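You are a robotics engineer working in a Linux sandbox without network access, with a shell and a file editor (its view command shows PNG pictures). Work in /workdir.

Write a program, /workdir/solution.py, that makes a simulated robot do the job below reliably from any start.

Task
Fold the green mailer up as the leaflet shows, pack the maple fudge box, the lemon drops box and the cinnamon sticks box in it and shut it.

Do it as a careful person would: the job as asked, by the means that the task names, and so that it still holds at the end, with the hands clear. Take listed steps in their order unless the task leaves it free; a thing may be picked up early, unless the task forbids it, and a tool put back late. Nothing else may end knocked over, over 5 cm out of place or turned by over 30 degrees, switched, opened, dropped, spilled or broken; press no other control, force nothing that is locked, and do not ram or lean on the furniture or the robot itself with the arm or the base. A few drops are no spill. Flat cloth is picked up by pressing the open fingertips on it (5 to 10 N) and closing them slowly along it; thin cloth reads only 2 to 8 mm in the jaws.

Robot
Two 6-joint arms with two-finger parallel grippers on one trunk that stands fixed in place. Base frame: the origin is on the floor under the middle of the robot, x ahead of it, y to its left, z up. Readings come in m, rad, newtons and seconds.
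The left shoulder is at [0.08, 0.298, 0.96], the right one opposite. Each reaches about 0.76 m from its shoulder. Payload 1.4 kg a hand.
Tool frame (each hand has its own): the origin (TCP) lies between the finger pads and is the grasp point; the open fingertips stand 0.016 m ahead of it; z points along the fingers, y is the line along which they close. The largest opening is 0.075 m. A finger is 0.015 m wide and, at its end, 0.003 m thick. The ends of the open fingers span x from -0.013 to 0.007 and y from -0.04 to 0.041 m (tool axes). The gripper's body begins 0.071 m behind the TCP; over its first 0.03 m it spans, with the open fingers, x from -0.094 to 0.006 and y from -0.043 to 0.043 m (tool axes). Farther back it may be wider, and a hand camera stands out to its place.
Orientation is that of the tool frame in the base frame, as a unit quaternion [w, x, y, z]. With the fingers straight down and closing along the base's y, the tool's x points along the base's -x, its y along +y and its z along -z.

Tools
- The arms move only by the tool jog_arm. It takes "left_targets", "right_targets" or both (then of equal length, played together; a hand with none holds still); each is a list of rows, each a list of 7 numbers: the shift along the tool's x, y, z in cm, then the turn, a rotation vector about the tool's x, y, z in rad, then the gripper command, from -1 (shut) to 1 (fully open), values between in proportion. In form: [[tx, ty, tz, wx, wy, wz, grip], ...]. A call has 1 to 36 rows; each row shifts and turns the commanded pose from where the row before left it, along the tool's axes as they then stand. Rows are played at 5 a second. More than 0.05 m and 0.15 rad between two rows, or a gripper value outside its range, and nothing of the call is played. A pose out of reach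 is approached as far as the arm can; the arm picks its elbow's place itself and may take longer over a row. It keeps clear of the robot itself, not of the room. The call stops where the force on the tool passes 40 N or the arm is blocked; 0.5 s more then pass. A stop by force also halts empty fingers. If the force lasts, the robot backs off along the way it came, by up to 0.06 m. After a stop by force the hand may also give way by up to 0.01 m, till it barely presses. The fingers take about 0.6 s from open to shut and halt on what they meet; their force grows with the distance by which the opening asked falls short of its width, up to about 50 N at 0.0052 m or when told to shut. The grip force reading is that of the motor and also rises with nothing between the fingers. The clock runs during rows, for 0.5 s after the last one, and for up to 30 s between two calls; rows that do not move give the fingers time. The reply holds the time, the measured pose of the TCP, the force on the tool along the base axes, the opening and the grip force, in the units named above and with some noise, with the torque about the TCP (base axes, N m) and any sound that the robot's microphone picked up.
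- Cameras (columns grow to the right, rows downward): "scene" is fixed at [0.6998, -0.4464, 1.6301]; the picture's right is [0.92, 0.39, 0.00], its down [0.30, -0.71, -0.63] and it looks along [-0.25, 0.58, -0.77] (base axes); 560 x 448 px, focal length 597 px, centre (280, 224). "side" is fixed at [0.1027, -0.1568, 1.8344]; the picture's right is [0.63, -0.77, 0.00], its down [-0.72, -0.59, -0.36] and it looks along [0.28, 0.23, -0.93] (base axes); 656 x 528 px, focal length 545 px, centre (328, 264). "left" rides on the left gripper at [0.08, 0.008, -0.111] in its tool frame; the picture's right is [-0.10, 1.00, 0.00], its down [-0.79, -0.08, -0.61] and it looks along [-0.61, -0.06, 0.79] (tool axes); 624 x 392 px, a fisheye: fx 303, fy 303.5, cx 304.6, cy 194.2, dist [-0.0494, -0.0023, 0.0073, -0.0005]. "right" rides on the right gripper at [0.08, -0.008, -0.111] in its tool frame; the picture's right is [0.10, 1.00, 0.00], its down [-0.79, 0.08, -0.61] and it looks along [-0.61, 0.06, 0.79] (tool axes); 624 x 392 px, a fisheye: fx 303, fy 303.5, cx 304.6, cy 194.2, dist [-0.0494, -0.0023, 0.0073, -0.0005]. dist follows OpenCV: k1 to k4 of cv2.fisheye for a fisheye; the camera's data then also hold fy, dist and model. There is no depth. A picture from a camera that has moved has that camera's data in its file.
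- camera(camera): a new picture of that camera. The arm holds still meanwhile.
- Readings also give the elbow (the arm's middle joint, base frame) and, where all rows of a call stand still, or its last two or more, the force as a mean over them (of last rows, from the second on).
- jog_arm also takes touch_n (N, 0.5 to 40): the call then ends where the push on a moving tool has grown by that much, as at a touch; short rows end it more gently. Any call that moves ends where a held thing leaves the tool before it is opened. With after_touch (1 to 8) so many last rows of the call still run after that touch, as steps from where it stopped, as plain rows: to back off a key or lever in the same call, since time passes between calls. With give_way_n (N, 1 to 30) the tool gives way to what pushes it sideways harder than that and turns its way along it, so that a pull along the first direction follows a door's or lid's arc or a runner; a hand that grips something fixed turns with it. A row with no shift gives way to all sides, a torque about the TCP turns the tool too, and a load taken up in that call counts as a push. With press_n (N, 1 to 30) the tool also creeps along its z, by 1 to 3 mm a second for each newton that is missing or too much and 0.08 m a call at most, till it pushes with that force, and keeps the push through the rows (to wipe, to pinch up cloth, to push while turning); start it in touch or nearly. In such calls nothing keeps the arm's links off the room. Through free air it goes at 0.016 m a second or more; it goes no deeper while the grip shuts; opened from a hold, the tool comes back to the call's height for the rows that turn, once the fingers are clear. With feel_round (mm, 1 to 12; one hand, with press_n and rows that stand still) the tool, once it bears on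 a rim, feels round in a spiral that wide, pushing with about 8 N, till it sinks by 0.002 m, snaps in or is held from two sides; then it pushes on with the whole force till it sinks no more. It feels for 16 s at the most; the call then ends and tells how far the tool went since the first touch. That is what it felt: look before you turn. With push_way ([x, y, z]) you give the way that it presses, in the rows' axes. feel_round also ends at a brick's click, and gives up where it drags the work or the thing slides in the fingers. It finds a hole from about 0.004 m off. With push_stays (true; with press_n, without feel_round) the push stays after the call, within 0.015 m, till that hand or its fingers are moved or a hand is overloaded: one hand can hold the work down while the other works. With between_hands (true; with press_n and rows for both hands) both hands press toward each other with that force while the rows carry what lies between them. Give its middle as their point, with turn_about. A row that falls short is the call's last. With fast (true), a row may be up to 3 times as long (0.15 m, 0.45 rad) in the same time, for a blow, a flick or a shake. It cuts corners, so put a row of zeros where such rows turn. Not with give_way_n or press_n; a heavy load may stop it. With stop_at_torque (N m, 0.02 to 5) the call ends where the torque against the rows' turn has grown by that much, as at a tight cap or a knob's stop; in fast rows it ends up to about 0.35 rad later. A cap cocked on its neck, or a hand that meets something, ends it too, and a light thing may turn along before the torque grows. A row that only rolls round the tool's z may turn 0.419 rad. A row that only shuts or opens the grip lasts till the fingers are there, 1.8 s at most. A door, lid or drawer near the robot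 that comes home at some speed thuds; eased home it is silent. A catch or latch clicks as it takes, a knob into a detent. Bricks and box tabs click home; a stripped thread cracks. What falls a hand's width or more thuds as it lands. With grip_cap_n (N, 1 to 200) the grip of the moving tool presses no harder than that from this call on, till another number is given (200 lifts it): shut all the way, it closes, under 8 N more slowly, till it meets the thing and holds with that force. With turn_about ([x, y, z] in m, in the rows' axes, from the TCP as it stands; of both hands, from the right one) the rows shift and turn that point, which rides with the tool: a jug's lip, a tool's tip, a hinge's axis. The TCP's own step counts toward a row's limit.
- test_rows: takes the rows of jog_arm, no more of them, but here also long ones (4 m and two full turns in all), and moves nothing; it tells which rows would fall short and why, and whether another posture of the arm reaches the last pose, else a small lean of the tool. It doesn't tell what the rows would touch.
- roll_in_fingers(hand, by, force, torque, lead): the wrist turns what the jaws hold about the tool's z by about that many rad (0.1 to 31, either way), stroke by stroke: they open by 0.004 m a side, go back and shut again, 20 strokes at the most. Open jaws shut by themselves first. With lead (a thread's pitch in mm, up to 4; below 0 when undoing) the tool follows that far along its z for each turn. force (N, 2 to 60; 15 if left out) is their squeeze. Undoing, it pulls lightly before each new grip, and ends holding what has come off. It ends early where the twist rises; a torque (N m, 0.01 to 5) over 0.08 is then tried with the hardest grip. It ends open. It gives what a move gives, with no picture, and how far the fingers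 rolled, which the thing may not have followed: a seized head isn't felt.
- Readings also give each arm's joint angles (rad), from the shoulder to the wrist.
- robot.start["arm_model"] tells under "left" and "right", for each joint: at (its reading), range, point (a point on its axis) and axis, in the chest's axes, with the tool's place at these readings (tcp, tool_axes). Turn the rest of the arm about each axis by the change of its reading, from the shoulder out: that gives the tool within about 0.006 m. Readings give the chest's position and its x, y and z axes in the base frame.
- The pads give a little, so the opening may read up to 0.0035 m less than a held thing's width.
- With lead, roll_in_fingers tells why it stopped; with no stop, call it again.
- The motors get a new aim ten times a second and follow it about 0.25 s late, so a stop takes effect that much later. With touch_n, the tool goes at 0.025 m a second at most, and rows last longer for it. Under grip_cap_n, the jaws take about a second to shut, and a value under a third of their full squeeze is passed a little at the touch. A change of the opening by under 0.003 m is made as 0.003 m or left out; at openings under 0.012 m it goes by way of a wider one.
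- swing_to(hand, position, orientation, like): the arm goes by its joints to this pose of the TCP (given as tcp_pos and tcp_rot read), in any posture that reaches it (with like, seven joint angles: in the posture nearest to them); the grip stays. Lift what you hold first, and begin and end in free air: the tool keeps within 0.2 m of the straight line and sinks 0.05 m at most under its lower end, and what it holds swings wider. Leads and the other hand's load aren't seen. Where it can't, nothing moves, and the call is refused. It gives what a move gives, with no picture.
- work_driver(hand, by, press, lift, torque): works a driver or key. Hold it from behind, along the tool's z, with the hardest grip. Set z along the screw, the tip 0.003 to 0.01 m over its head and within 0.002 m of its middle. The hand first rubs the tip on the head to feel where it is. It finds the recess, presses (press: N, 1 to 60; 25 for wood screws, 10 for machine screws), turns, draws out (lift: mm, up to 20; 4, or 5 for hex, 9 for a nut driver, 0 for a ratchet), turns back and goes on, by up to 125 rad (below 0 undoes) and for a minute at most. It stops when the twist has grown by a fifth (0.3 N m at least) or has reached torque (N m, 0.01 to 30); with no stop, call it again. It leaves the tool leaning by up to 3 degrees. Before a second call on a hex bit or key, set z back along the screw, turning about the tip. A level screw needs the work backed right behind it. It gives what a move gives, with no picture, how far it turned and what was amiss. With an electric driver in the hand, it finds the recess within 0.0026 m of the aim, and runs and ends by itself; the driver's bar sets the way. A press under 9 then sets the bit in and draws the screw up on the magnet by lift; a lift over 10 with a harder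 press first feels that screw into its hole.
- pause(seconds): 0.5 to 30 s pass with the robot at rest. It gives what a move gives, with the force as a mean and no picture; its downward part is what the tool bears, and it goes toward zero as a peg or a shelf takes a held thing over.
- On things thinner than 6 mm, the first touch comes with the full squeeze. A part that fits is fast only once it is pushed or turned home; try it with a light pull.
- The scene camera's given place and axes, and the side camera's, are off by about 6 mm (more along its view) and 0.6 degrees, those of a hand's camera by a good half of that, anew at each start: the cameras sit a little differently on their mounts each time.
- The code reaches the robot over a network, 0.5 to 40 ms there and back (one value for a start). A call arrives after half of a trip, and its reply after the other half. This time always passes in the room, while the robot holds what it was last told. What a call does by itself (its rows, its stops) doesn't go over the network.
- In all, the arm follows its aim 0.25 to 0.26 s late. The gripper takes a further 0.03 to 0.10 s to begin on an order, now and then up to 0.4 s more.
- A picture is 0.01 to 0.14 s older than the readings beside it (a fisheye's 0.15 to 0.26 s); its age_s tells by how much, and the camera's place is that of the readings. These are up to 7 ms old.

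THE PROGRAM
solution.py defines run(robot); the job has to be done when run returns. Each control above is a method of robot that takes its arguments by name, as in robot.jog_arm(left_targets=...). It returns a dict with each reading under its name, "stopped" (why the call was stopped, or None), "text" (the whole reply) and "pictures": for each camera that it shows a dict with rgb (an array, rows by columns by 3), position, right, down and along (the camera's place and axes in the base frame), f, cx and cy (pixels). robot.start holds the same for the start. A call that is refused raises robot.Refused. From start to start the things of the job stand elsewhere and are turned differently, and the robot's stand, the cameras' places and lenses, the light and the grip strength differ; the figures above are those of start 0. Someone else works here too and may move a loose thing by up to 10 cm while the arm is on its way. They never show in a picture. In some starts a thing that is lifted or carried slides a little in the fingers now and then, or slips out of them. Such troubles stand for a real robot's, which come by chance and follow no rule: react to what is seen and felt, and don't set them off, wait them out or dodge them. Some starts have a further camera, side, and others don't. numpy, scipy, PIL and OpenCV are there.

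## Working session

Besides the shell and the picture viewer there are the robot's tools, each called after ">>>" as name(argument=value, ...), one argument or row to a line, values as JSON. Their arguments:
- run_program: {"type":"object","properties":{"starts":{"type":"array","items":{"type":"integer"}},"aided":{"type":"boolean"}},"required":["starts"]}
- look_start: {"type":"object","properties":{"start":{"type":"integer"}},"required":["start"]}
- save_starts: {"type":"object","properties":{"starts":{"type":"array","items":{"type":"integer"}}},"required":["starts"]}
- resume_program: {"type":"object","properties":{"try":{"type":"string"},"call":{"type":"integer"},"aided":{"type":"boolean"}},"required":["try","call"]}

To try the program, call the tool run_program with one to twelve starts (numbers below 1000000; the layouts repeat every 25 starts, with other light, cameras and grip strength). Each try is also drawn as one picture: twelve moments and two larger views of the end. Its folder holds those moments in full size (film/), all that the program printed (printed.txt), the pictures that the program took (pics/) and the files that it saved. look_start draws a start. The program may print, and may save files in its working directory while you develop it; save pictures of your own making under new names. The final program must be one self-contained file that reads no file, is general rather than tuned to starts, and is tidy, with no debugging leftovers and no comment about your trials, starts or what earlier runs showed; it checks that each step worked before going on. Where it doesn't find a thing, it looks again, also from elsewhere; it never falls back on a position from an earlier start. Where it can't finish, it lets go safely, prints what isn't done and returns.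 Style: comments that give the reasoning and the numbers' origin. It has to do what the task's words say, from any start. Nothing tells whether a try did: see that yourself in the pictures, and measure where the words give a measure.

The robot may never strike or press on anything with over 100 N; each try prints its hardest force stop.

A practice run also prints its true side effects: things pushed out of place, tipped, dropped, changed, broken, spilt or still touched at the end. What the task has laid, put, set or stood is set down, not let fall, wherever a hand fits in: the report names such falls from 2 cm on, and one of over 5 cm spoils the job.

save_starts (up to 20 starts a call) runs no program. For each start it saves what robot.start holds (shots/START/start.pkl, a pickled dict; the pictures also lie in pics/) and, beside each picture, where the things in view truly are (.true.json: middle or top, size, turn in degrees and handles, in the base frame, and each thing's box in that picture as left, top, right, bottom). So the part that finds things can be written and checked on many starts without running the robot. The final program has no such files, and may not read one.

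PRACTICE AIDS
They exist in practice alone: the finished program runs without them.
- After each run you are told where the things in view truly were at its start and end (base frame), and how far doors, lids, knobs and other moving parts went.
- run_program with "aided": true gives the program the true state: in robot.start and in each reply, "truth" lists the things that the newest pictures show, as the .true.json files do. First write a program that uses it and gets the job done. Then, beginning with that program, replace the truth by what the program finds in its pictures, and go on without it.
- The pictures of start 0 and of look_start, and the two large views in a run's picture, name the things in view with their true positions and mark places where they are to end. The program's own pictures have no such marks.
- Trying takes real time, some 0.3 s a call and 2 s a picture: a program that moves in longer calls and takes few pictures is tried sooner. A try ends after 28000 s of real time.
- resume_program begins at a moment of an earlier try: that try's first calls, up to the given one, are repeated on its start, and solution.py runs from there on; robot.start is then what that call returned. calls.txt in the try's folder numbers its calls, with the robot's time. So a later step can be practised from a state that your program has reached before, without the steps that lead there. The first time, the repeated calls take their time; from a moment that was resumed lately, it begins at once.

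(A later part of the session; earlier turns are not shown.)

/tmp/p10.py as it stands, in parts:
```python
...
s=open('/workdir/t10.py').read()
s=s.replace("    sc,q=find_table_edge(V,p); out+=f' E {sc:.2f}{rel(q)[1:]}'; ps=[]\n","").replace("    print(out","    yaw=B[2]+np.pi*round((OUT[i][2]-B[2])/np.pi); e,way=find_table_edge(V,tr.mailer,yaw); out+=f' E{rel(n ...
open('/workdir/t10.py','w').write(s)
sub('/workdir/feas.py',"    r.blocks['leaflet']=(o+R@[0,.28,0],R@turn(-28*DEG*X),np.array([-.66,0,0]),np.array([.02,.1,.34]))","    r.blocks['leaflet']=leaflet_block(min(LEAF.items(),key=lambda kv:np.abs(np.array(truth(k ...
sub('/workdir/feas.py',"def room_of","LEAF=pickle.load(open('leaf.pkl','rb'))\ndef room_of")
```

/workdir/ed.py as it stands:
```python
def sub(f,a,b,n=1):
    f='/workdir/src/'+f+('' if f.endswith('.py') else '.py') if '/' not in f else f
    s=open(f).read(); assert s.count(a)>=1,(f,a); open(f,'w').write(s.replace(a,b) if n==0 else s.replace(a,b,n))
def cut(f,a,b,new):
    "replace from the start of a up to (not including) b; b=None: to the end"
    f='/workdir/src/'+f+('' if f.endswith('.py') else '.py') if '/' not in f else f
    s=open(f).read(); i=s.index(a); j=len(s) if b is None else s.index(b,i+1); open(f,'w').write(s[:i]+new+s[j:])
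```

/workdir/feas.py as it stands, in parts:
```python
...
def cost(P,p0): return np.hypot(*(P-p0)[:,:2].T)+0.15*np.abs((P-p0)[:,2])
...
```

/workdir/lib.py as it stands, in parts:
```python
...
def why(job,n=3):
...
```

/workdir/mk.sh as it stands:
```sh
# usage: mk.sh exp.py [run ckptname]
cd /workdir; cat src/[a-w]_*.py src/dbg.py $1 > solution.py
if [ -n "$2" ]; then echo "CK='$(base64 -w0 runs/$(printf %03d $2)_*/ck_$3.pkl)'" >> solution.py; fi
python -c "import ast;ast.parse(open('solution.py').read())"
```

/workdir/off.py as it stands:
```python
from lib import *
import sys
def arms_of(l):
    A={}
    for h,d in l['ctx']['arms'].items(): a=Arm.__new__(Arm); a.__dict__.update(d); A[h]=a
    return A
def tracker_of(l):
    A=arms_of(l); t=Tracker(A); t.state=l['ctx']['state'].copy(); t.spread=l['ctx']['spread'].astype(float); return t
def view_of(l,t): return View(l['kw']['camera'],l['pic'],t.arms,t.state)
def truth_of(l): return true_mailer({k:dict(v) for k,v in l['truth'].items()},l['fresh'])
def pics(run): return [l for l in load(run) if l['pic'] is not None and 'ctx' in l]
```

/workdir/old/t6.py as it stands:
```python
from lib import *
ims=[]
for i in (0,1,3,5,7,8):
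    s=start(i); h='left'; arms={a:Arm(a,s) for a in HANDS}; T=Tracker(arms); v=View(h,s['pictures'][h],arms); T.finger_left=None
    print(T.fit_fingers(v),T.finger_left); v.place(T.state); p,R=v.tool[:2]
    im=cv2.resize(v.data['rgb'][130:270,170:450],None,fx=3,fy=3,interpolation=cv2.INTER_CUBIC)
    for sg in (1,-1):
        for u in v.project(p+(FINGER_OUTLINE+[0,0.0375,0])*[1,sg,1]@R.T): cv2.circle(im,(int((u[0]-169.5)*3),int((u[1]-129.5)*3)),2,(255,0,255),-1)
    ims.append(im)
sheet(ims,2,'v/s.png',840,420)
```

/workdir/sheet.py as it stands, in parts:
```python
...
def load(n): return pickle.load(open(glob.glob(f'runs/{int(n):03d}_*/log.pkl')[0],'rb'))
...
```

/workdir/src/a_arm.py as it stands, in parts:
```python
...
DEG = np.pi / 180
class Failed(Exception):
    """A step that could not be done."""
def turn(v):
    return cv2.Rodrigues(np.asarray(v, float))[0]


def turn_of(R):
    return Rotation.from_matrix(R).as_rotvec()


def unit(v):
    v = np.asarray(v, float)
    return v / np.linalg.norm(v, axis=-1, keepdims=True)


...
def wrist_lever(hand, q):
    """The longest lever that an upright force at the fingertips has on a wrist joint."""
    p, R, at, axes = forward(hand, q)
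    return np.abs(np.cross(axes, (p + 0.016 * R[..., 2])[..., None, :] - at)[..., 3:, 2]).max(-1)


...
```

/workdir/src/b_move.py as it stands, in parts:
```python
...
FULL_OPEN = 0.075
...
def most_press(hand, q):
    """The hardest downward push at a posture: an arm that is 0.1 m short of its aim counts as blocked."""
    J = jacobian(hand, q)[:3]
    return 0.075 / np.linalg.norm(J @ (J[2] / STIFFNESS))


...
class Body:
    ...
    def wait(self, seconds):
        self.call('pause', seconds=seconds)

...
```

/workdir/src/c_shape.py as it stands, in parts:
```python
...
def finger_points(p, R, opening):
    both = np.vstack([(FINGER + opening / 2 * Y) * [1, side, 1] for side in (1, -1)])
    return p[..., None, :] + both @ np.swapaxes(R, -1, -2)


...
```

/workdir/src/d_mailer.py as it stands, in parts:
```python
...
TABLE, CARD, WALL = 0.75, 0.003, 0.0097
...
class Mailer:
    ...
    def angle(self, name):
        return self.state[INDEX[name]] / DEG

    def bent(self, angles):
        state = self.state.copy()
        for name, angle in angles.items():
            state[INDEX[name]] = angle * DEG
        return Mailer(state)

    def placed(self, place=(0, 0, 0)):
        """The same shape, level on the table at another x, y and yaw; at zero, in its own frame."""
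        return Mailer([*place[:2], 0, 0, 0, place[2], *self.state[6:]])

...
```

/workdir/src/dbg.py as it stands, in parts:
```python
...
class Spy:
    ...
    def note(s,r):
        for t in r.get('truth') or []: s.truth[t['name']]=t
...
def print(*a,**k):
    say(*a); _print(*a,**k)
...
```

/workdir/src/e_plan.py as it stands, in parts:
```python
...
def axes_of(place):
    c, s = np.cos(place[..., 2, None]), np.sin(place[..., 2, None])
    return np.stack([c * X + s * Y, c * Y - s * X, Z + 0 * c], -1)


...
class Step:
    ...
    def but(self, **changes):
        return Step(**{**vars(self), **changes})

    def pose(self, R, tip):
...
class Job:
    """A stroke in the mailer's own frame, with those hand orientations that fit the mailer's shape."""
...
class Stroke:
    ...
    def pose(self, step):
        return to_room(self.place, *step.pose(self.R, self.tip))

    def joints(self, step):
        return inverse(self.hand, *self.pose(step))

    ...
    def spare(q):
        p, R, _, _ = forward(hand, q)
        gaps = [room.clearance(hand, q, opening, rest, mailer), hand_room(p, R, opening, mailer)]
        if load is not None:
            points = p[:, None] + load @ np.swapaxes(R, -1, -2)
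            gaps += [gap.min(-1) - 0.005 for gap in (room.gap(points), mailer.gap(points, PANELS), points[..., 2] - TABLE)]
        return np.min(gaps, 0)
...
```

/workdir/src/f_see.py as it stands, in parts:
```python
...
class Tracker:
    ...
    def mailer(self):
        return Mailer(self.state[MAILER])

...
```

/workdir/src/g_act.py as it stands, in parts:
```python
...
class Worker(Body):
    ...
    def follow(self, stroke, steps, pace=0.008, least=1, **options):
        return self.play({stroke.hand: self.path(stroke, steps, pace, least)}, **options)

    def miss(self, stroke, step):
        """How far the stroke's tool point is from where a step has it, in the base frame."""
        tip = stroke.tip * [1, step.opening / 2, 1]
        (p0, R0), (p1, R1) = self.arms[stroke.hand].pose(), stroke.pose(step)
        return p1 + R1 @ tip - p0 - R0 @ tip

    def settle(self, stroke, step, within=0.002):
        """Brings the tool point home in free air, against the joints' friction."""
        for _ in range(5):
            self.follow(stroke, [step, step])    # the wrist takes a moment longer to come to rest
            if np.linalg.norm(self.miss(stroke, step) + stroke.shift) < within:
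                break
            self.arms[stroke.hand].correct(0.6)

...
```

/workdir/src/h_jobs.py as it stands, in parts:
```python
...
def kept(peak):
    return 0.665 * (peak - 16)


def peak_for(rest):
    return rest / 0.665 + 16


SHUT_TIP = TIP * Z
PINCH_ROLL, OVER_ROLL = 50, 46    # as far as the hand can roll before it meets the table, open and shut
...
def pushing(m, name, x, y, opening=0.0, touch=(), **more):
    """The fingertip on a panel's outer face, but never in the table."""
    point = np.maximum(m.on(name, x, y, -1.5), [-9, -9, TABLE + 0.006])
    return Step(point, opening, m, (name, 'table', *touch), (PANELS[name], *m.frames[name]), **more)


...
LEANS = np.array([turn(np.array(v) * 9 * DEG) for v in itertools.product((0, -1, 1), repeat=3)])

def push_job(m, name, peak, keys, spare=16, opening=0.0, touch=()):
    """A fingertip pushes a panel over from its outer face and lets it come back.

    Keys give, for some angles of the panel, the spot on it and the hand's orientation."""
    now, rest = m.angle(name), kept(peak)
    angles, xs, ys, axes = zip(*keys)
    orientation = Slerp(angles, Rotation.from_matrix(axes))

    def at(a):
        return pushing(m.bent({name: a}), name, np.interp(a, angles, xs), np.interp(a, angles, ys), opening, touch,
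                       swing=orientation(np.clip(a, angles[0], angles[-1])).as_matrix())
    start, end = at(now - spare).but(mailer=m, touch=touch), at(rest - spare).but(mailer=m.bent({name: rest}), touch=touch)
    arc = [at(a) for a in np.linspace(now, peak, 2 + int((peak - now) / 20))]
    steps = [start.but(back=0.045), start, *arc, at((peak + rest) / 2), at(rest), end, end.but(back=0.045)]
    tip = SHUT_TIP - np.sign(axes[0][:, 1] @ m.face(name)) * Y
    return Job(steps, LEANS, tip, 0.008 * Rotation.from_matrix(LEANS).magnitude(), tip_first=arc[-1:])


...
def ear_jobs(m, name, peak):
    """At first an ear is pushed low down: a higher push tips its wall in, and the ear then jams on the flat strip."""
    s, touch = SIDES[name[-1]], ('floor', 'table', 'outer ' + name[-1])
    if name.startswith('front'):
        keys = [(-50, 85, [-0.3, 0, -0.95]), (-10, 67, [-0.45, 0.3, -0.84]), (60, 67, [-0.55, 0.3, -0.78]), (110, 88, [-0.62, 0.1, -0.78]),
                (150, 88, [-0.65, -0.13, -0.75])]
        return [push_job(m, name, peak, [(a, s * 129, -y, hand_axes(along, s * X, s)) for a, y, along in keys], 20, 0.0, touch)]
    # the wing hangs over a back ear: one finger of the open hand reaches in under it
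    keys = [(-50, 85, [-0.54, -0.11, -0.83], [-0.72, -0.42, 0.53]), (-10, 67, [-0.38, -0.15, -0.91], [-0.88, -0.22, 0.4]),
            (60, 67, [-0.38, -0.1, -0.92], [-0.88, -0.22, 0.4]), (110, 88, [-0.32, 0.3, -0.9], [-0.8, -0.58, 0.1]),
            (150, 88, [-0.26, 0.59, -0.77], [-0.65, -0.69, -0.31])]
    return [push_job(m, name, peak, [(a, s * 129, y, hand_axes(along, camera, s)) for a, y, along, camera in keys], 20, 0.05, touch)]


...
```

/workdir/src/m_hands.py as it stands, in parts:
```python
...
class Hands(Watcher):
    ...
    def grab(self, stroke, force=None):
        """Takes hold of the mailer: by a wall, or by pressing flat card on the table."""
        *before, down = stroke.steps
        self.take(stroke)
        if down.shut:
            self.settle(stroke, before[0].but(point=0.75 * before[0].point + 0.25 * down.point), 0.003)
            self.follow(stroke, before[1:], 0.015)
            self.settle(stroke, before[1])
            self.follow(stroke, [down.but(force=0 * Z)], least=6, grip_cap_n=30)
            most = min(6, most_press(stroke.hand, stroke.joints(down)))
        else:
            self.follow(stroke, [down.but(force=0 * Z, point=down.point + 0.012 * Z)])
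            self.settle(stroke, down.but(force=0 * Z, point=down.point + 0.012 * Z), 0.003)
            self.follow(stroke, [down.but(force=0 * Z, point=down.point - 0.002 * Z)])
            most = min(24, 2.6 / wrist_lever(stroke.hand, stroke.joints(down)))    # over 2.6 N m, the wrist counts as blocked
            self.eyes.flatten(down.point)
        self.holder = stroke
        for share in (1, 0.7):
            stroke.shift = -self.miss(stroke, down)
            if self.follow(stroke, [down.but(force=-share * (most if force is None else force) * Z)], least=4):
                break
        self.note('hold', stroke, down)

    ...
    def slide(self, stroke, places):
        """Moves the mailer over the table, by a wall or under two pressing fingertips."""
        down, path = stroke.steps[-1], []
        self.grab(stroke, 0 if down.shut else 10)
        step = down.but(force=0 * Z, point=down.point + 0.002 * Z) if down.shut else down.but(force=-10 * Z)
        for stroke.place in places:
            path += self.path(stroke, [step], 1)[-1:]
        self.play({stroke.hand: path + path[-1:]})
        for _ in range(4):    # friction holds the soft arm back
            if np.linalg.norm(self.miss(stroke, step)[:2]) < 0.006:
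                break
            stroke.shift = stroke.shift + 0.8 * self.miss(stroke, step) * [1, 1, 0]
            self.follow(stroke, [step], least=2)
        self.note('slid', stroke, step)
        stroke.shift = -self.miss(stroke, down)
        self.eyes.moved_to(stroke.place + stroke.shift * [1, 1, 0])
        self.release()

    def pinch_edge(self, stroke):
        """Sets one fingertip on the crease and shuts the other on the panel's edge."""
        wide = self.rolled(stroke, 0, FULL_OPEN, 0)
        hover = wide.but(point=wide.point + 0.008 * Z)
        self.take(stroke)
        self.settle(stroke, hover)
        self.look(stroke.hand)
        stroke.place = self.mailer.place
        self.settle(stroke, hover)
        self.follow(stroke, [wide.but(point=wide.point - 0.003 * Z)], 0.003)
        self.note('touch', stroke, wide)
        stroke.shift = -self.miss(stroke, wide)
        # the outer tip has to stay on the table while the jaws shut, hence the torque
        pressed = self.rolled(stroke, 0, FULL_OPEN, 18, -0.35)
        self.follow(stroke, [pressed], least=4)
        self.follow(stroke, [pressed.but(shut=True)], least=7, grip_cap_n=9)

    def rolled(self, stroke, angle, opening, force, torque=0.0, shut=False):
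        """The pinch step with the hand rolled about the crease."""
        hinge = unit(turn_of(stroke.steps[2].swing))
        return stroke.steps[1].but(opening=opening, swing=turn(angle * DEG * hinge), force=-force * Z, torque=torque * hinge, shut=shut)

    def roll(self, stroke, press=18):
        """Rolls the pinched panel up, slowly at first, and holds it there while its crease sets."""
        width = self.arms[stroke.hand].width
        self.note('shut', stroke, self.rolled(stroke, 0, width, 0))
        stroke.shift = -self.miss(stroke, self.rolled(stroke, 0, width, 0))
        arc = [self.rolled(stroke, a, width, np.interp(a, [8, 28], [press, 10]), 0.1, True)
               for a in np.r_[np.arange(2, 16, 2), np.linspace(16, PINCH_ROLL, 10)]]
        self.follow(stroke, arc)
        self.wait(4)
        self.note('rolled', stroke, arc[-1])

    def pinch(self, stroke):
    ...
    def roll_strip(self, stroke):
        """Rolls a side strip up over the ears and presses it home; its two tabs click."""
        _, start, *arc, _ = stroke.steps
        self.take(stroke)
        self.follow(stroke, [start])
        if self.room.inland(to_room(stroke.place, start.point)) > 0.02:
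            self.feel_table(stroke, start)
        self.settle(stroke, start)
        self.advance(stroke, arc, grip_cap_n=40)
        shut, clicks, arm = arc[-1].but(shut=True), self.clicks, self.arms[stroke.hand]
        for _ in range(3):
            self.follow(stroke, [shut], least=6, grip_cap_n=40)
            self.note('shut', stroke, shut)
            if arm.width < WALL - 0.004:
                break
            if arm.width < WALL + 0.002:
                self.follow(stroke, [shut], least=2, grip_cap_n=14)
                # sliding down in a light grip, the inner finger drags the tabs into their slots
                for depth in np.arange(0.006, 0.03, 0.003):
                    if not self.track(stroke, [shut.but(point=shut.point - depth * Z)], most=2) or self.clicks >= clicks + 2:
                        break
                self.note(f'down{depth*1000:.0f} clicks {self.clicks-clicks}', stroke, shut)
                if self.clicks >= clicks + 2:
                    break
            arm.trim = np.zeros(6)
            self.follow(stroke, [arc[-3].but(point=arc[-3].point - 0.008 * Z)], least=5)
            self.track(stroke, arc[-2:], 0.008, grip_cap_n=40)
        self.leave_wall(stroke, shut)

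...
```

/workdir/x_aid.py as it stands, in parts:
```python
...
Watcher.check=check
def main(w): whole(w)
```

```bash
cd /workdir && cat > t1.py <<'E'
from off import *
L=load(58); P=[l for l in L if 'ctx' in l and l['n']<590][-1]; m=tracker_of(P).mailer.placed()
for name in ('back ear R','front ear R'):
    job,=ear_jobs(m,name,152); print(name,len(job.kept),[round(s.mailer.angle(name)) for s in job.steps])
    for k in np.argsort(job.cost-job.spare)[:14]:
        H=np.array([[(f[:,2].min()-TABLE)*1000 for f in np.split(finger_points(p[k],R[k],s.opening),2)] for s,(p,R) in zip(job.steps,job.poses)])
        print(job.kept[k],(turn_of(job.options[k])/DEG).round(),round(job.spare[k]*1000),round(job.cost[k]*1000,1),H[2:-3].round().T.tolist())
E
python t1.py | sed 's/\.0//g'
```

```text
back ear R 9 [-39, -39, -39, -20, -1, 18, 37, 56, 76, 95, 114, 133, 152, 121, 90, 90, 90]
0 [0 0 0] 7 1.6 [[22, 14, 10, 10, 11, 11, 18, 27, 34, 33, 32, 34], [17, 14, 12, 12, 12, 11, 10, 10, 10, 5, 2, 9]]
1 [0 0 -9] 6 3 [[22, 14, 10, 10, 11, 11, 18, 27, 34, 33, 31, 33], [13, 10, 9, 9, 8, 8, 8, 9, 10, 6, 5, 9]]
2 [0 0 9] 4 2.6 [[22, 14, 10, 10, 10, 11, 18, 26, 34, 34, 32, 34], [21, 17, 15, 15, 15, 14, 13, 12, 11, 5, 1, 9]]
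8 [0 9 9] 4 3.4 [[18, 13, 9, 9, 10, 10, 17, 26, 33, 34, 33, 33], [17, 17, 15, 15, 15, 14, 13, 12, 11, 6, 2, 8]]
18 [9 0 0] 3 3 [[22, 13, 9, 10, 10, 11, 18, 27, 34, 33, 32, 34], [24, 21, 19, 19, 19, 18, 18, 18, 18, 13, 9, 16]]
9 [-9 0 0] 2 2.7 [[22, 14, 10, 10, 11, 11, 18, 27, 34, 33, 32, 34], [10, 6, 5, 4, 4, 4, 3, 3, 3, -1, -4, 2]]
10 [-9 0 -9] 2 3.4 [[22, 14, 10, 10, 11, 11, 18, 27, 34, 33, 31, 33], [6, 3, 1, 1, 1, 1, 1, 2, 3, -0, -1, 2]]
11 [-9 0 9] 2 3 [[22, 14, 10, 10, 11, 11, 18, 26, 33, 34, 32, 34], [14, 10, 8, 8, 7, 7, 5, 5, 4, -1, -5, 2]]
26 [9 9 9] 1 3.9 [[15, 13, 9, 9, 9, 10, 17, 26, 33, 34, 33, 33], [25, 24, 22, 22, 21, 21, 20, 20, 18, 13, 9, 16]]
front ear R 26 [-38, -38, -38, -19, 0, 19, 38, 57, 76, 95, 114, 133, 152, 121, 90, 90, 90]
3 [0 -9 0] 9 2.8 [[21, 12, 8, 8, 8, 8, 15, 23, 29, 29, 29, 29], [21, 13, 8, 9, 9, 9, 15, 23, 29, 29, 28, 29]]
5 [0 -9 9] 9 3 [[21, 12, 8, 8, 8, 8, 15, 23, 29, 29, 29, 29], [21, 12, 8, 8, 8, 8, 15, 23, 29, 29, 28, 29]]
0 [0 0 0] 7 1.9 [[22, 13, 8, 8, 9, 9, 15, 23, 30, 30, 30, 30], [22, 13, 9, 9, 9, 9, 16, 24, 30, 30, 29, 30]]
9 [-9 0 0] 8 2.9 [[22, 13, 9, 9, 9, 9, 16, 24, 30, 30, 30, 30], [22, 13, 9, 9, 9, 9, 16, 24, 30, 29, 29, 30]]
2 [0 0 9] 7 2.6 [[22, 13, 8, 8, 8, 9, 15, 23, 30, 30, 30, 30], [22, 13, 9, 9, 9, 9, 16, 24, 30, 29, 29, 30]]
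4 [0 -9 -9] 8 3.9 [[21, 12, 8, 8, 8, 8, 15, 23, 29, 29, 29, 29], [21, 13, 9, 9, 9, 9, 16, 23, 29, 29, 29, 29]]
13 [-9 -9 -9] 8 3.8 [[21, 12, 8, 8, 8, 8, 15, 23, 29, 29, 29, 29], [21, 13, 9, 9, 9, 9, 16, 23, 29, 29, 28, 29]]
11 [-9 0 9] 7 3.1 [[22, 13, 9, 9, 9, 9, 16, 24, 30, 30, 30, 30], [22, 13, 9, 9, 9, 9, 16, 24, 30, 29, 29, 30]]
12 [-9 -9 0] 7 3.2 [[21, 12, 8, 8, 8, 8, 15, 23, 29, 29, 29, 29], [21, 13, 8, 9, 9, 9, 15, 23, 29, 29, 28, 29]]
14 [-9 -9 9] 7 3.3 [[21, 12, 8, 8, 8, 8, 15, 23, 29, 29, 29, 29], [21, 12, 8, 8, 8, 9, 15, 23, 29, 29, 28, 29]]
10 [-9 0 -9] 7 3.6 [[22, 13, 9, 9, 9, 9, 16, 24, 30, 30, 29, 30], [22, 14, 10, 10, 10, 10, 16, 24, 30, 30, 29, 30]]
17 [-9 9 9] 7 3.7 [[23, 14, 10, 10, 10, 10, 16, 25, 31, 31, 31, 31], [23, 14, 10, 10, 10, 10, 17, 25, 30, 30, 30, 30]]
1 [0 0 -9] 7 4.3 [[22, 13, 9, 9, 9, 9, 15, 23, 30, 30, 29, 30], [22, 14, 10, 10, 10, 10, 16, 24, 30, 30, 29, 30]]
15 [-9 9 0] 6 3.6 [[23, 14, 10, 10, 10, 10, 16, 24, 31, 31, 30, 31], [23, 14, 10, 10, 10, 10, 17, 25, 31, 30, 30, 30]]
```

```bash
cd /workdir && python - <<'E'
from ed import *
f='src/h_jobs.py'
sub(f,"def push_job(m, name, peak, keys, spare=16, opening=0.0, touch=()):","def push_job(m, name, peak, keys, spare=16, openings=0.0, touch=()):")
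sub(f,"""        return pushing(m.bent({name: a}), name, np.interp(a, angles, xs), np.interp(a, angles, ys), opening, touch,
                       swing=orientation(np.clip(a, angles[0], angles[-1])).as_matrix())""","""        x, y, opening = (np.interp(a, angles, np.broadcast_to(values, len(keys))) for values in (xs, ys, openings))
        return pushing(m.bent({name: a}), name, x, y, opening, touch, swing=orientation(np.clip(a, angles[0], angles[-1])).as_matrix())""")
sub(f,"""    return Job(steps, LEANS, tip, 0.008 * Rotation.from_matrix(LEANS).magnitude(), tip_first=arc[-1:])""","""    lowest = np.min([finger_points(*step.pose(LEANS, tip), step.opening)[..., 2].min(-1) for step in arc], 0)
    scraping = 2 * np.maximum(TABLE + 0.009 - lowest, 0)    # a finger that slides on the table jams
    return Job(steps, LEANS, tip, 0.008 * Rotation.from_matrix(LEANS).magnitude() + scraping, tip_first=arc[-1:])""")
sub(f,"for a, y, along, camera in keys], 20, 0.05, touch)]","for a, y, along, camera in keys], 20, OPS, touch)]")
E
cat > t1.py <<'E'
from off import *
import lib
L=load(58); P=[l for l in L if 'ctx' in l and l['n']<590][-1]; m=tracker_of(P).mailer.placed()
for lib.OPS in ([.05,.05,.05,.04,.03],[.05,.05,.05,.035,.02],[.05,.05,.05,.045,.036]):
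  for name in ('back ear R',):
    job,=ear_jobs(m,name,152); print(lib.OPS,len(job.kept))
    for k in np.argsort(job.cost-job.spare)[:5]:
        H=np.array([[(f[:,2].min()-TABLE)*1000 for f in np.split(finger_points(p[k],R[k],s.opening),2)] for s,(p,R) in zip(job.steps,job.poses)])
        print(job.kept[k],(turn_of(job.options[k])/DEG).round(),round(job.spare[k]*1000),round(job.cost[k]*1000,1),H[2:-3].round().T.tolist()[1])
    why(job,1)
E
python t1.py | sed 's/\.0//g'
```

```text
[05, 05, 05, 04, 03] 7
0 [0 0 0] 7 1.6 [17, 14, 12, 12, 12, 11, 11, 13, 15, 14, 13, 15]
2 [0 0 9] 4 2.6 [21, 17, 15, 15, 15, 14, 13, 14, 15, 14, 13, 15]
8 [0 9 9] 4 3.6 [17, 17, 15, 15, 15, 14, 13, 14, 15, 14, 14, 14]
1 [0 0 -9] 4 4.9 [13, 10, 9, 9, 8, 8, 9, 12, 15, 14, 15, 15]
18 [9 0 0] 1 3 [24, 21, 19, 19, 19, 18, 18, 19, 21, 19, 18, 20]
best per step [18 10 14 14 14 14 14 14 14 14 14 14 13 14 14 13 37]
 z [0 0 1] x [1 0 0] [9 7 11 12 13 12 10 12 14 14 14 14 12 11 14 13 29]
    {} table 18 45
[05, 05, 05, 035, 02] 6
0 [0 0 0] 7 1.6 [17, 14, 12, 12, 12, 11, 11, 14, 18, 18, 19, 18]
2 [0 0 9] 4 2.6 [21, 17, 15, 15, 15, 14, 14, 15, 18, 18, 19, 18]
1 [0 0 -9] 3 4.9 [13, 10, 9, 9, 8, 8, 9, 13, 18, 18, 20, 18]
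6 [0 9 0] 0 3.1 [11, 13, 11, 11, 11, 11, 10, 13, 17, 19, 20, 17]
8 [0 9 9] 1 3.6 [17, 17, 15, 15, 15, 14, 13, 15, 18, 18, 20, 17]
best per step [18 10 14 14 14 14 14 14 14 14 14 14 14 14 14 13 37]
 z [0 0 1] x [1 0 0] [9 7 11 12 13 12 10 12 14 14 14 14 12 9 14 13 29]
    {} table 18 45
[05, 05, 05, 045, 036] 6
0 [0 0 0] 7 1.6 [17, 14, 12, 12, 12, 11, 11, 11, 13, 11, 10, 12]
2 [0 0 9] 4 2.6 [21, 17, 15, 15, 15, 14, 13, 13, 13, 11, 9, 12]
8 [0 9 9] 4 3.6 [17, 17, 15, 15, 15, 14, 13, 13, 13, 11, 10, 12]
1 [0 0 -9] 5 4.9 [13, 10, 9, 9, 8, 8, 8, 10, 13, 11, 12, 12]
18 [9 0 0] 2 3 [24, 21, 19, 19, 19, 18, 18, 19, 20, 17, 15, 19]
best per step [18 10 14 14 14 14 14 14 14 14 14 14 12 14 14 13 37]
 z [0 0 1] x [1 0 0] [9 7 11 12 13 12 10 12 14 14 14 14 12 12 14 13 29]
    {} table 18 45
```

```bash
cd /workdir && python - <<'E'
from ed import *
f='src/h_jobs.py'
sub(f,"20, OPS, touch)]","20, (0.05, 0.05, 0.05, 0.038, 0.026), touch)]")
sub(f,"""    if name.startswith('front'):
        keys""","""    m = m.bent({name: min(m.angle(name), -10)})    # a second push comes the same way as the first
    if name.startswith('front'):
        keys""")
sub(f,"""def peak_for(rest):
    return rest / 0.665 + 16


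""","")
f='src/m_hands.py'
sub(f,"""            most = min(24, 2.6 / wrist_lever(stroke.hand, stroke.joints(down)))    # over 2.6 N m, the wrist counts as blocked
""","""            q = stroke.joints(down)
            most = min(24, 1.4 * most_press(stroke.hand, q), 2.6 / wrist_lever(stroke.hand, q))    # over 2.6 N m, the wrist counts as blocked
""")
sub(f,"""        # the outer tip has to stay on the table while the jaws shut, hence the torque
        pressed = self.rolled(stroke, 0, FULL_OPEN, 18, -0.35)
        self.follow(stroke, [pressed], least=4)
        self.follow(stroke, [pressed.but(shut=True)], least=7, grip_cap_n=9)
""","""        # a torque sets the outer tip on the table for certain, which tells what level is; a smaller one keeps it there
        self.follow(stroke, [self.rolled(stroke, 0, FULL_OPEN, 18, -0.9)] * 2, least=2)
        hinge, axes = unit(turn_of(stroke.steps[2].swing)), axes_of(stroke.place)
        felt = turn_of(axes.T @ self.arms[stroke.hand].pose()[1] @ stroke.R.T) @ hinge
        print('felt', round(felt / DEG, 1))    #D
        stroke.R = turn(np.clip(felt, -0.07, 0.07) * hinge) @ stroke.R
        stroke.shift = -self.miss(stroke, wide)
        pressed = self.rolled(stroke, 0, FULL_OPEN, 18, -0.3)
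        self.follow(stroke, [pressed], least=2)
        self.follow(stroke, [pressed.but(shut=True)], least=7, grip_cap_n=9)
""")
sub(f,"""        self.follow(stroke, arc)
        self.wait(4)
        self.note('rolled', stroke, arc[-1])
""","""        for part in (arc[:8], arc[8:]):
            self.follow(stroke, part)
            self.note('rolled', stroke, part[-1])
            if self.arms[stroke.hand].width < width - 0.02:
                stroke.shift = -self.miss(stroke, part[-1])
                self.follow(stroke, [part[-1].but(force=0 * Z, torque=0 * Z, point=part[-1].point + 0.03 * Z)], 0.015, grip_cap_n=200)
                raise Failed('the edge has slipped out of the pinch')
        self.wait(4)
""")
sub(f,"""        for _ in range(3):
            self.follow(stroke, [shut], least=6""","""        for _ in range(5):
            self.follow(stroke, [shut], least=6""")
sub('src/n_job.py',"""        for _ in range(4):
            if fold.done""","""        for _ in range(5):
            if fold.done""")
E
cat t6.py; cat feas.py | head -40
```

```text
from feas import *
def pl(p): return f'({p[0]:.2f},{p[1]:.2f},{p[2]/DEG:.0f})'
def reloc(r,m,places):
    for k,p in enumerate(places):
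        legs=plan_slide(r,m,p)
        if legs is not None: return m.placed(p),(pl(p)+(f'k{k}' if k else '')+''.join(l[0].hand[0].upper() for l in legs) if legs else '')
    return None,''
def room_for(r,m,folds):
    for n in sorted({len(folds),(len(folds)+1)//2,1})[::-1]:
        q,s=reloc(r,m,folding_places(r,m,folds[:n]))
        if q: return q,s+(f'n{n}' if n<len(folds) else '')+' '
    return m.placed([.35,.2,-1.5]),'FAIL '
for i in map(int,sys.argv[1:]):
    t=truth(i); r=room_of(t); m=FLAT.placed(r.cleared); out=[pl(m.place)]
    boxes=[true_box(t,n) for n in BOXES]
    for name,folds in (('F',FRONT),('A',WALLS),('B',RIGHT_SIDE),('C',None),('D',LID)):
        t0=time.time()
        if folds:
            m,s=room_for(r,m,folds)
            for k,f in enumerate(folds):
                for _ in range(2):
                    sh=m.placed(); q,a,b=best_pair(r,f.jobs(sh),f.holds and f.holds(sh),m.place,f.hands)
                    if a or _: break
                    m,x=room_for(r,m,folds[k:]); s+=' '+x
                s+=(a.hand[0]+f'{q*1000:.0f}' if a else '?'); m=m.bent(f.result)
        else:
            q,s=reloc(r,m,packing_places(r,m,boxes)); m=q or m
            for lv,b in enumerate(boxes):
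                x=Transfer(m,b,lv).plan(r,m); s+=(x[0].hand[0]+f'{x[0].score*1000:.0f}'+('' if x[2] else '*')) if x else '?'; r=r.without(b.name)
        out.append(f'{name} {s} {time.time()-t0:.0f}s')
    print(i,' | '.join(out),flush=True)
from lib import *
import sys,time
LEAF=pickle.load(open('leaf.pkl','rb'))
def room_of(t):
    l=t['lemon drops box']; o=np.array([*l['centre'][:2],TABLE]); R=turn(l['yaw']*DEG*Z); r=Room()
    r.blocks['board']=(o,R,np.array([-.078,-.133,0]),np.array([.078,.133,.016]))
    for n in BOXES: r.blocks[n]=true_box(t,n).block()
    c=t["green mailer"]; r.cleared=np.array([*c["centre"][:2],c["yaw"]*DEG])
    r.blocks['leaflet']=leaflet_block(min(LEAF.items(),key=lambda kv:np.abs(np.array(truth(kv[0])['green mailer']['centre'])-c['centre']).sum())[1])
    r.edge=(o+R@[0,-.19,0],R@Y); return r
FLAT=Mailer(np.zeros(6+len(CREASES)))
def grid(i,m=FLAT):
    t=truth(i); r=room_of(t); c=t['green mailer']; p0=np.array([*c['centre'][:2],c['yaw']*DEG])
    P=np.array([p0+[x,y,a*DEG] for x in np.arange(-.18,.19,.03) for y in np.arange(-.18,.19,.03) for a in range(-75,76,15)])
    return r,p0,P[(r.fits(m,P)>0)|(np.abs(P-p0).sum(1)<1e-6)]
def cost(P,p0): return np.hypot(*(P-p0)[:,:2].T)+0.15*np.abs((P-p0)[:,2])
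def sc(r,jobs,P,hands=HANDS): return np.max([j.rank(r,h,P).max(1,initial=-1) for j in jobs for h in hands],0)
TRAYM=FLAT.bent({'front':89,'back':89,'lid':-38,**{f'{p} {s}':a for p,a in(('front ear',89.5),('back ear',89.5),('outer',90),('top',79),('inner',101)) for s in 'LR'}})
```

```bash
cd /workdir && python - <<'E'
from ed import *
f='src/m_hands.py'
sub(f,"""                self.follow(stroke, [part[-1].but(force=0 * Z, torque=0 * Z, point=part[-1].point + 0.03 * Z)], 0.015, grip_cap_n=200)
""","""                opened = part[-1].but(force=0 * Z, torque=0 * Z, shut=False, opening=0.04)
                self.follow(stroke, [opened, opened.but(point=opened.point + 0.04 * Z)], 0.015, 3, grip_cap_n=200)
""")
E
cat x_aid.py | sed 's/def main(w): whole(w)/def main(w): whole(w,"F")/' > x_aid2.py; sh mk.sh x_aid2.py; (OMP_NUM_THREADS=1 python t6.py 2 19 16 17 21 > t6b.out 2>&1 &)
```

```text
(no output)
```

>>> run_program(
  starts=[0,1,2,3,4,5,6,7,9,11,13,23],
  aided=true,
)

```text
start 0: the program ran to its end; ended at 66 s after 37 calls; force stops 0; side effects: none; picture: runs/059_start0/film.png
truly, at the start (base frame, m): green mailer middle [0.325, 0.269, 0.751], turned -36.0 degrees; maple fudge box middle [0.546, -0.062, 0.774], turned -45.0 degrees; green mailer inside top [0.327, 0.272, 0.753], turned -36.0 degrees; lemon drops box middle [0.608, 0.0, 0.774], turned -45.0 degrees; cinnamon sticks box middle [0.67, 0.062, 0.774], turned -45.0 degrees; green mailer front wall middle [0.271, 0.195, 0.751], turned to 0.0 degrees (shut 90.0, open 0.0); green mailer left outer wall middle [0.221, 0.345, 0.751], turned to -0.0 degrees (shut 90.0, open 0.0); green mailer left front ear middle [0.179, 0.264, 0.751], turned to -0.0 degrees (shut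 90.0, open 0.0); green mailer back wall middle [0.379, 0.343, 0.751], turned to -0.0 degrees (shut 90.0, open 0.0); green mailer left wall top middle [0.19, 0.368, 0.751], turned to 0.0 degrees (shut 90.0, open 0.0); green mailer left back ear middle [0.286, 0.41, 0.751], turned to 0.0 degrees (shut 90.0, open 0.0); green mailer right outer wall middle [0.429, 0.193, 0.751], turned to -0.0 degrees (shut 90.0, open 0.0); green mailer right front ear middle [0.364, 0.128, 0.751], turned to -0.0 degrees (shut 90.0, open 0.0); green mailer left inner wall middle [0.159, 0.391, 0.751], turned to 0.0 degrees (shut 90.0, open 0.0); green mailer right back ear middle [0.471, 0.274, 0.751], turned to 0.0 degrees (shut 90.0, open 0.0); green mailer right wall top middle [0.461, 0.17, 0.751], turned to 0.0 degrees (shut 90.0, open 0.0)
truly, at the end (base frame, m): green mailer middle [0.325, 0.269, 0.751], turned -36.0 degrees; maple fudge box middle [0.546, -0.062, 0.774], turned -45.0 degrees; green mailer inside top [0.327, 0.272, 0.753], turned -36.0 degrees; lemon drops box middle [0.608, 0.0, 0.774], turned -45.0 degrees; cinnamon sticks box middle [0.67, 0.062, 0.774], turned -45.0 degrees; green mailer left back ear middle [0.286, 0.41, 0.751], turned to 0.0 degrees (shut 90.0, open 0.0); green mailer left inner wall middle [0.159, 0.391, 0.751], turned to 0.0 degrees (shut 90.0, open 0.0); green mailer left lid wing middle [0.345, 0.48, 0.751], turned to 0.0 degrees (shut 90.0, open 0.0); green mailer left wall top middle [0.19, 0.368, 0.751], turned to 0.0 degrees (shut 90.0, open 0.0); green mailer left outer wall middle [0.221, 0.345, 0.751], turned to -0.0 degrees (shut 90.0, open 0.0); green mailer back wall middle [0.379, 0.343, 0.751], turned to -0.0 degrees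 (shut 90.0, open 0.0); green mailer lid middle [0.433, 0.416, 0.751], turned to -0.0 degrees (shut 90.0, open 0.0); green mailer left front ear middle [0.179, 0.264, 0.751], turned to -0.0 degrees (shut 90.0, open 0.0); green mailer tuck flap middle [0.484, 0.486, 0.751], turned to -0.0 degrees (shut 90.0, open 0.0)
truly, parts that move: green mailer front wall turns from 90 (shut) to 0 (open) degrees: 0 at the start, 0 to 0 on the way, 0 at the end; green mailer left outer wall turns from 90 (shut) to 0 (open) degrees: -0 at the start, -0 to -0 on the way, -0 at the end; green mailer left front ear turns from 90 (shut) to 0 (open) degrees: -0 at the start, -0 to -0 on the way, -0 at the end; green mailer back wall turns from 90 (shut) to 0 (open) degrees: -0 at the start, -0 to -0 on the way, -0 at the end; green mailer left wall top turns from 90 (shut) to 0 (open) degrees: 0 at the start, 0 to 0 on the way, 0 at the end; green mailer left back ear turns from 90 (shut) to 0 (open) degrees: 0 at the start, 0 to 0 on the way, 0 at the end; green mailer right outer wall turns from 90 (shut) to 0 (open) degrees: -0 at the start, -0 to -0 on the way, -0 at the end; green mailer right front ear turns from 90 (shut) to 0 (open) degrees: -0 at the start, -0 to -0 on the way, -0 at the end
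survey 3.95 [np.float64(2.8), np.float64(3.06), np.float64(4.2)]
fingers left True
fingers right True
calls 37 wall 56

start 1: the program ran to its end; ended at 66 s after 37 calls; force stops 0; side effects: none; picture: runs/059_start1/film.png
truly, at the start (base frame, m): green mailer middle [0.329, 0.19, 0.751], turned -35.0 degrees; maple fudge box middle [0.546, -0.133, 0.774], turned -45.0 degrees; green mailer inside top [0.331, 0.193, 0.753], turned -35.0 degrees; lemon drops box middle [0.608, -0.071, 0.774], turned -45.0 degrees; cinnamon sticks box middle [0.67, -0.008, 0.774], turned -45.0 degrees; green mailer back wall middle [0.381, 0.266, 0.751], turned to -0.0 degrees (shut 90.0, open 0.0); green mailer left outer wall middle [0.222, 0.263, 0.751], turned to -0.0 degrees (shut 90.0, open 0.0); green mailer front wall middle [0.277, 0.114, 0.751], turned to 0.0 degrees (shut 90.0, open 0.0); green mailer left back ear middle [0.285, 0.33, 0.751], turned to 0.0 degrees (shut 90.0, open 0.0); green mailer right outer wall middle [0.435, 0.117, 0.751], turned to -0.0 degrees (shut 90.0, open 0.0); green mailer right back ear middle [0.475, 0.199, 0.751], turned to 0.0 degrees (shut 90.0, open 0.0); green mailer left front ear middle [0.182, 0.18, 0.751], turned to -0.0 degrees (shut 90.0, open 0.0); green mailer left wall top middle [0.19, 0.285, 0.751], turned to 0.0 degrees (shut 90.0, open 0.0); green mailer lid middle [0.432, 0.34, 0.751], turned to -0.0 degrees (shut 90.0, open 0.0); green mailer right front ear middle [0.372, 0.05, 0.751], turned to -0.0 degrees (shut 90.0, open 0.0); green mailer left lid wing middle [0.343, 0.401, 0.751], turned to 0.0 degrees (shut 90.0, open 0.0)
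truly, at the end (base frame, m): green mailer middle [0.329, 0.19, 0.751], turned -35.0 degrees; maple fudge box middle [0.546, -0.133, 0.774], turned -45.0 degrees; green mailer inside top [0.331, 0.193, 0.753], turned -35.0 degrees; lemon drops box middle [0.608, -0.071, 0.774], turned -45.0 degrees; cinnamon sticks box middle [0.67, -0.008, 0.774], turned -45.0 degrees; green mailer left lid wing middle [0.343, 0.401, 0.751], turned to 0.0 degrees (shut 90.0, open 0.0); green mailer left back ear middle [0.285, 0.33, 0.751], turned to 0.0 degrees (shut 90.0, open 0.0); green mailer left inner wall middle [0.159, 0.307, 0.751], turned to 0.0 degrees (shut 90.0, open 0.0); green mailer left wall top middle [0.19, 0.285, 0.751], turned to 0.0 degrees (shut 90.0, open 0.0); green mailer left outer wall middle [0.222, 0.263, 0.751], turned to -0.0 degrees (shut 90.0, open 0.0); green mailer lid middle [0.432, 0.34, 0.751], turned to -0.0 degrees (shut 90.0, open 0.0); green mailer tuck flap middle [0.481, 0.412, 0.751], turned to -0.0 degrees (shut 90.0, open 0.0); green mailer back wall middle [0.381, 0.266, 0.751], turned to -0.0 degrees (shut 90.0, open 0.0)
truly, parts that move: green mailer back wall turns from 90 (shut) to 0 (open) degrees: -0 at the start, -0 to -0 on the way, -0 at the end; green mailer left outer wall turns from 90 (shut) to 0 (open) degrees: -0 at the start, -0 to -0 on the way, -0 at the end; green mailer front wall turns from 90 (shut) to 0 (open) degrees: 0 at the start, 0 to 0 on the way, 0 at the end; green mailer left back ear turns from 90 (shut) to 0 (open) degrees: 0 at the start, 0 to 0 on the way, 0 at the end; green mailer right outer wall turns from 90 (shut) to 0 (open) degrees: -0 at the start, -0 to -0 on the way, -0 at the end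; green mailer right back ear turns from 90 (shut) to 0 (open) degrees: 0 at the start, 0 to 0 on the way, 0 at the end; green mailer left front ear turns from 90 (shut) to 0 (open) degrees: -0 at the start, -0 to -0 on the way, -0 at the end; green mailer left wall top turns from 90 (shut) to 0 (open) degrees: 0 at the start, 0 to 0 on the way, 0 at the end
survey 3.62 [np.float64(2.64), np.float64(3.15), np.float64(4.08)]
fingers left True
fingers right True
calls 37 wall 55

start 2: the program ran to its end; ended at 55 s after 30 calls; force stops 0; side effects: none; picture: runs/059_start2/film.png
truly, at the start (base frame, m): green mailer middle [0.242, 0.212, 0.751], turned -25.0 degrees; maple fudge box middle [0.44, -0.098, 0.774], turned -45.0 degrees; green mailer inside top [0.244, 0.216, 0.753], turned -25.0 degrees; lemon drops box middle [0.502, -0.035, 0.774], turned -45.0 degrees; cinnamon sticks box middle [0.564, 0.027, 0.774], turned -45.0 degrees; green mailer back wall middle [0.282, 0.296, 0.751], turned to -0.0 degrees (shut 90.0, open 0.0); green mailer right back ear middle [0.385, 0.245, 0.751], turned to 0.0 degrees (shut 90.0, open 0.0); green mailer right outer wall middle [0.359, 0.157, 0.751], turned to -0.0 degrees (shut 90.0, open 0.0); green mailer lid middle [0.32, 0.378, 0.751], turned to -0.0 degrees (shut 90.0, open 0.0); green mailer right lid wing middle [0.418, 0.331, 0.751], turned to 0.0 degrees (shut 90.0, open 0.0); green mailer right wall top middle [0.394, 0.141, 0.751], turned to 0.0 degrees (shut 90.0, open 0.0); green mailer front wall middle [0.203, 0.129, 0.751], turned to 0.0 degrees (shut 90.0, open 0.0); green mailer left back ear middle [0.177, 0.344, 0.751], turned to 0.0 degrees (shut 90.0, open 0.0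); green mailer right front ear middle [0.308, 0.081, 0.751], turned to -0.0 degrees (shut 90.0, open 0.0); green mailer right inner wall middle [0.429, 0.125, 0.751], turned to 0.0 degrees (shut 90.0, open 0.0); green mailer left outer wall middle [0.126, 0.267, 0.751], turned to -0.0 degrees (shut 90.0, open 0.0)
truly, at the end (base frame, m): green mailer middle [0.242, 0.212, 0.751], turned -25.0 degrees; maple fudge box middle [0.44, -0.098, 0.774], turned -45.0 degrees; green mailer inside top [0.244, 0.216, 0.753], turned -25.0 degrees; lemon drops box middle [0.502, -0.035, 0.774], turned -45.0 degrees; cinnamon sticks box middle [0.564, 0.027, 0.774], turned -45.0 degrees; green mailer back wall middle [0.282, 0.296, 0.751], turned to -0.0 degrees (shut 90.0, open 0.0); green mailer left outer wall middle [0.126, 0.267, 0.751], turned to -0.0 degrees (shut 90.0, open 0.0); green mailer left back ear middle [0.177, 0.344, 0.751], turned to 0.0 degrees (shut 90.0, open 0.0); green mailer front wall middle [0.203, 0.129, 0.751], turned to 0.0 degrees (shut 90.0, open 0.0); green mailer left front ear middle [0.099, 0.18, 0.751], turned to -0.0 degrees (shut 90.0, open 0.0); green mailer lid middle [0.32, 0.378, 0.751], turned to -0.0 degrees (shut 90.0, open 0.0); green mailer right back ear middle [0.385, 0.245, 0.751], turned to 0.0 degrees (shut 90.0, open 0.0); green mailer left lid wing middle [0.222, 0.423, 0.751], turned to 0.0 degrees (shut 90.0, open 0.0); green mailer right outer wall middle [0.359, 0.157, 0.751], turned to -0.0 degrees (shut 90.0, open 0.0); green mailer right front ear middle [0.308, 0.081, 0.751], turned to -0.0 degrees (shut 90.0, open 0.0); green mailer right wall top middle [0.394, 0.141, 0.751], turned to 0.0 degrees (shut 90.0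, open 0.0)
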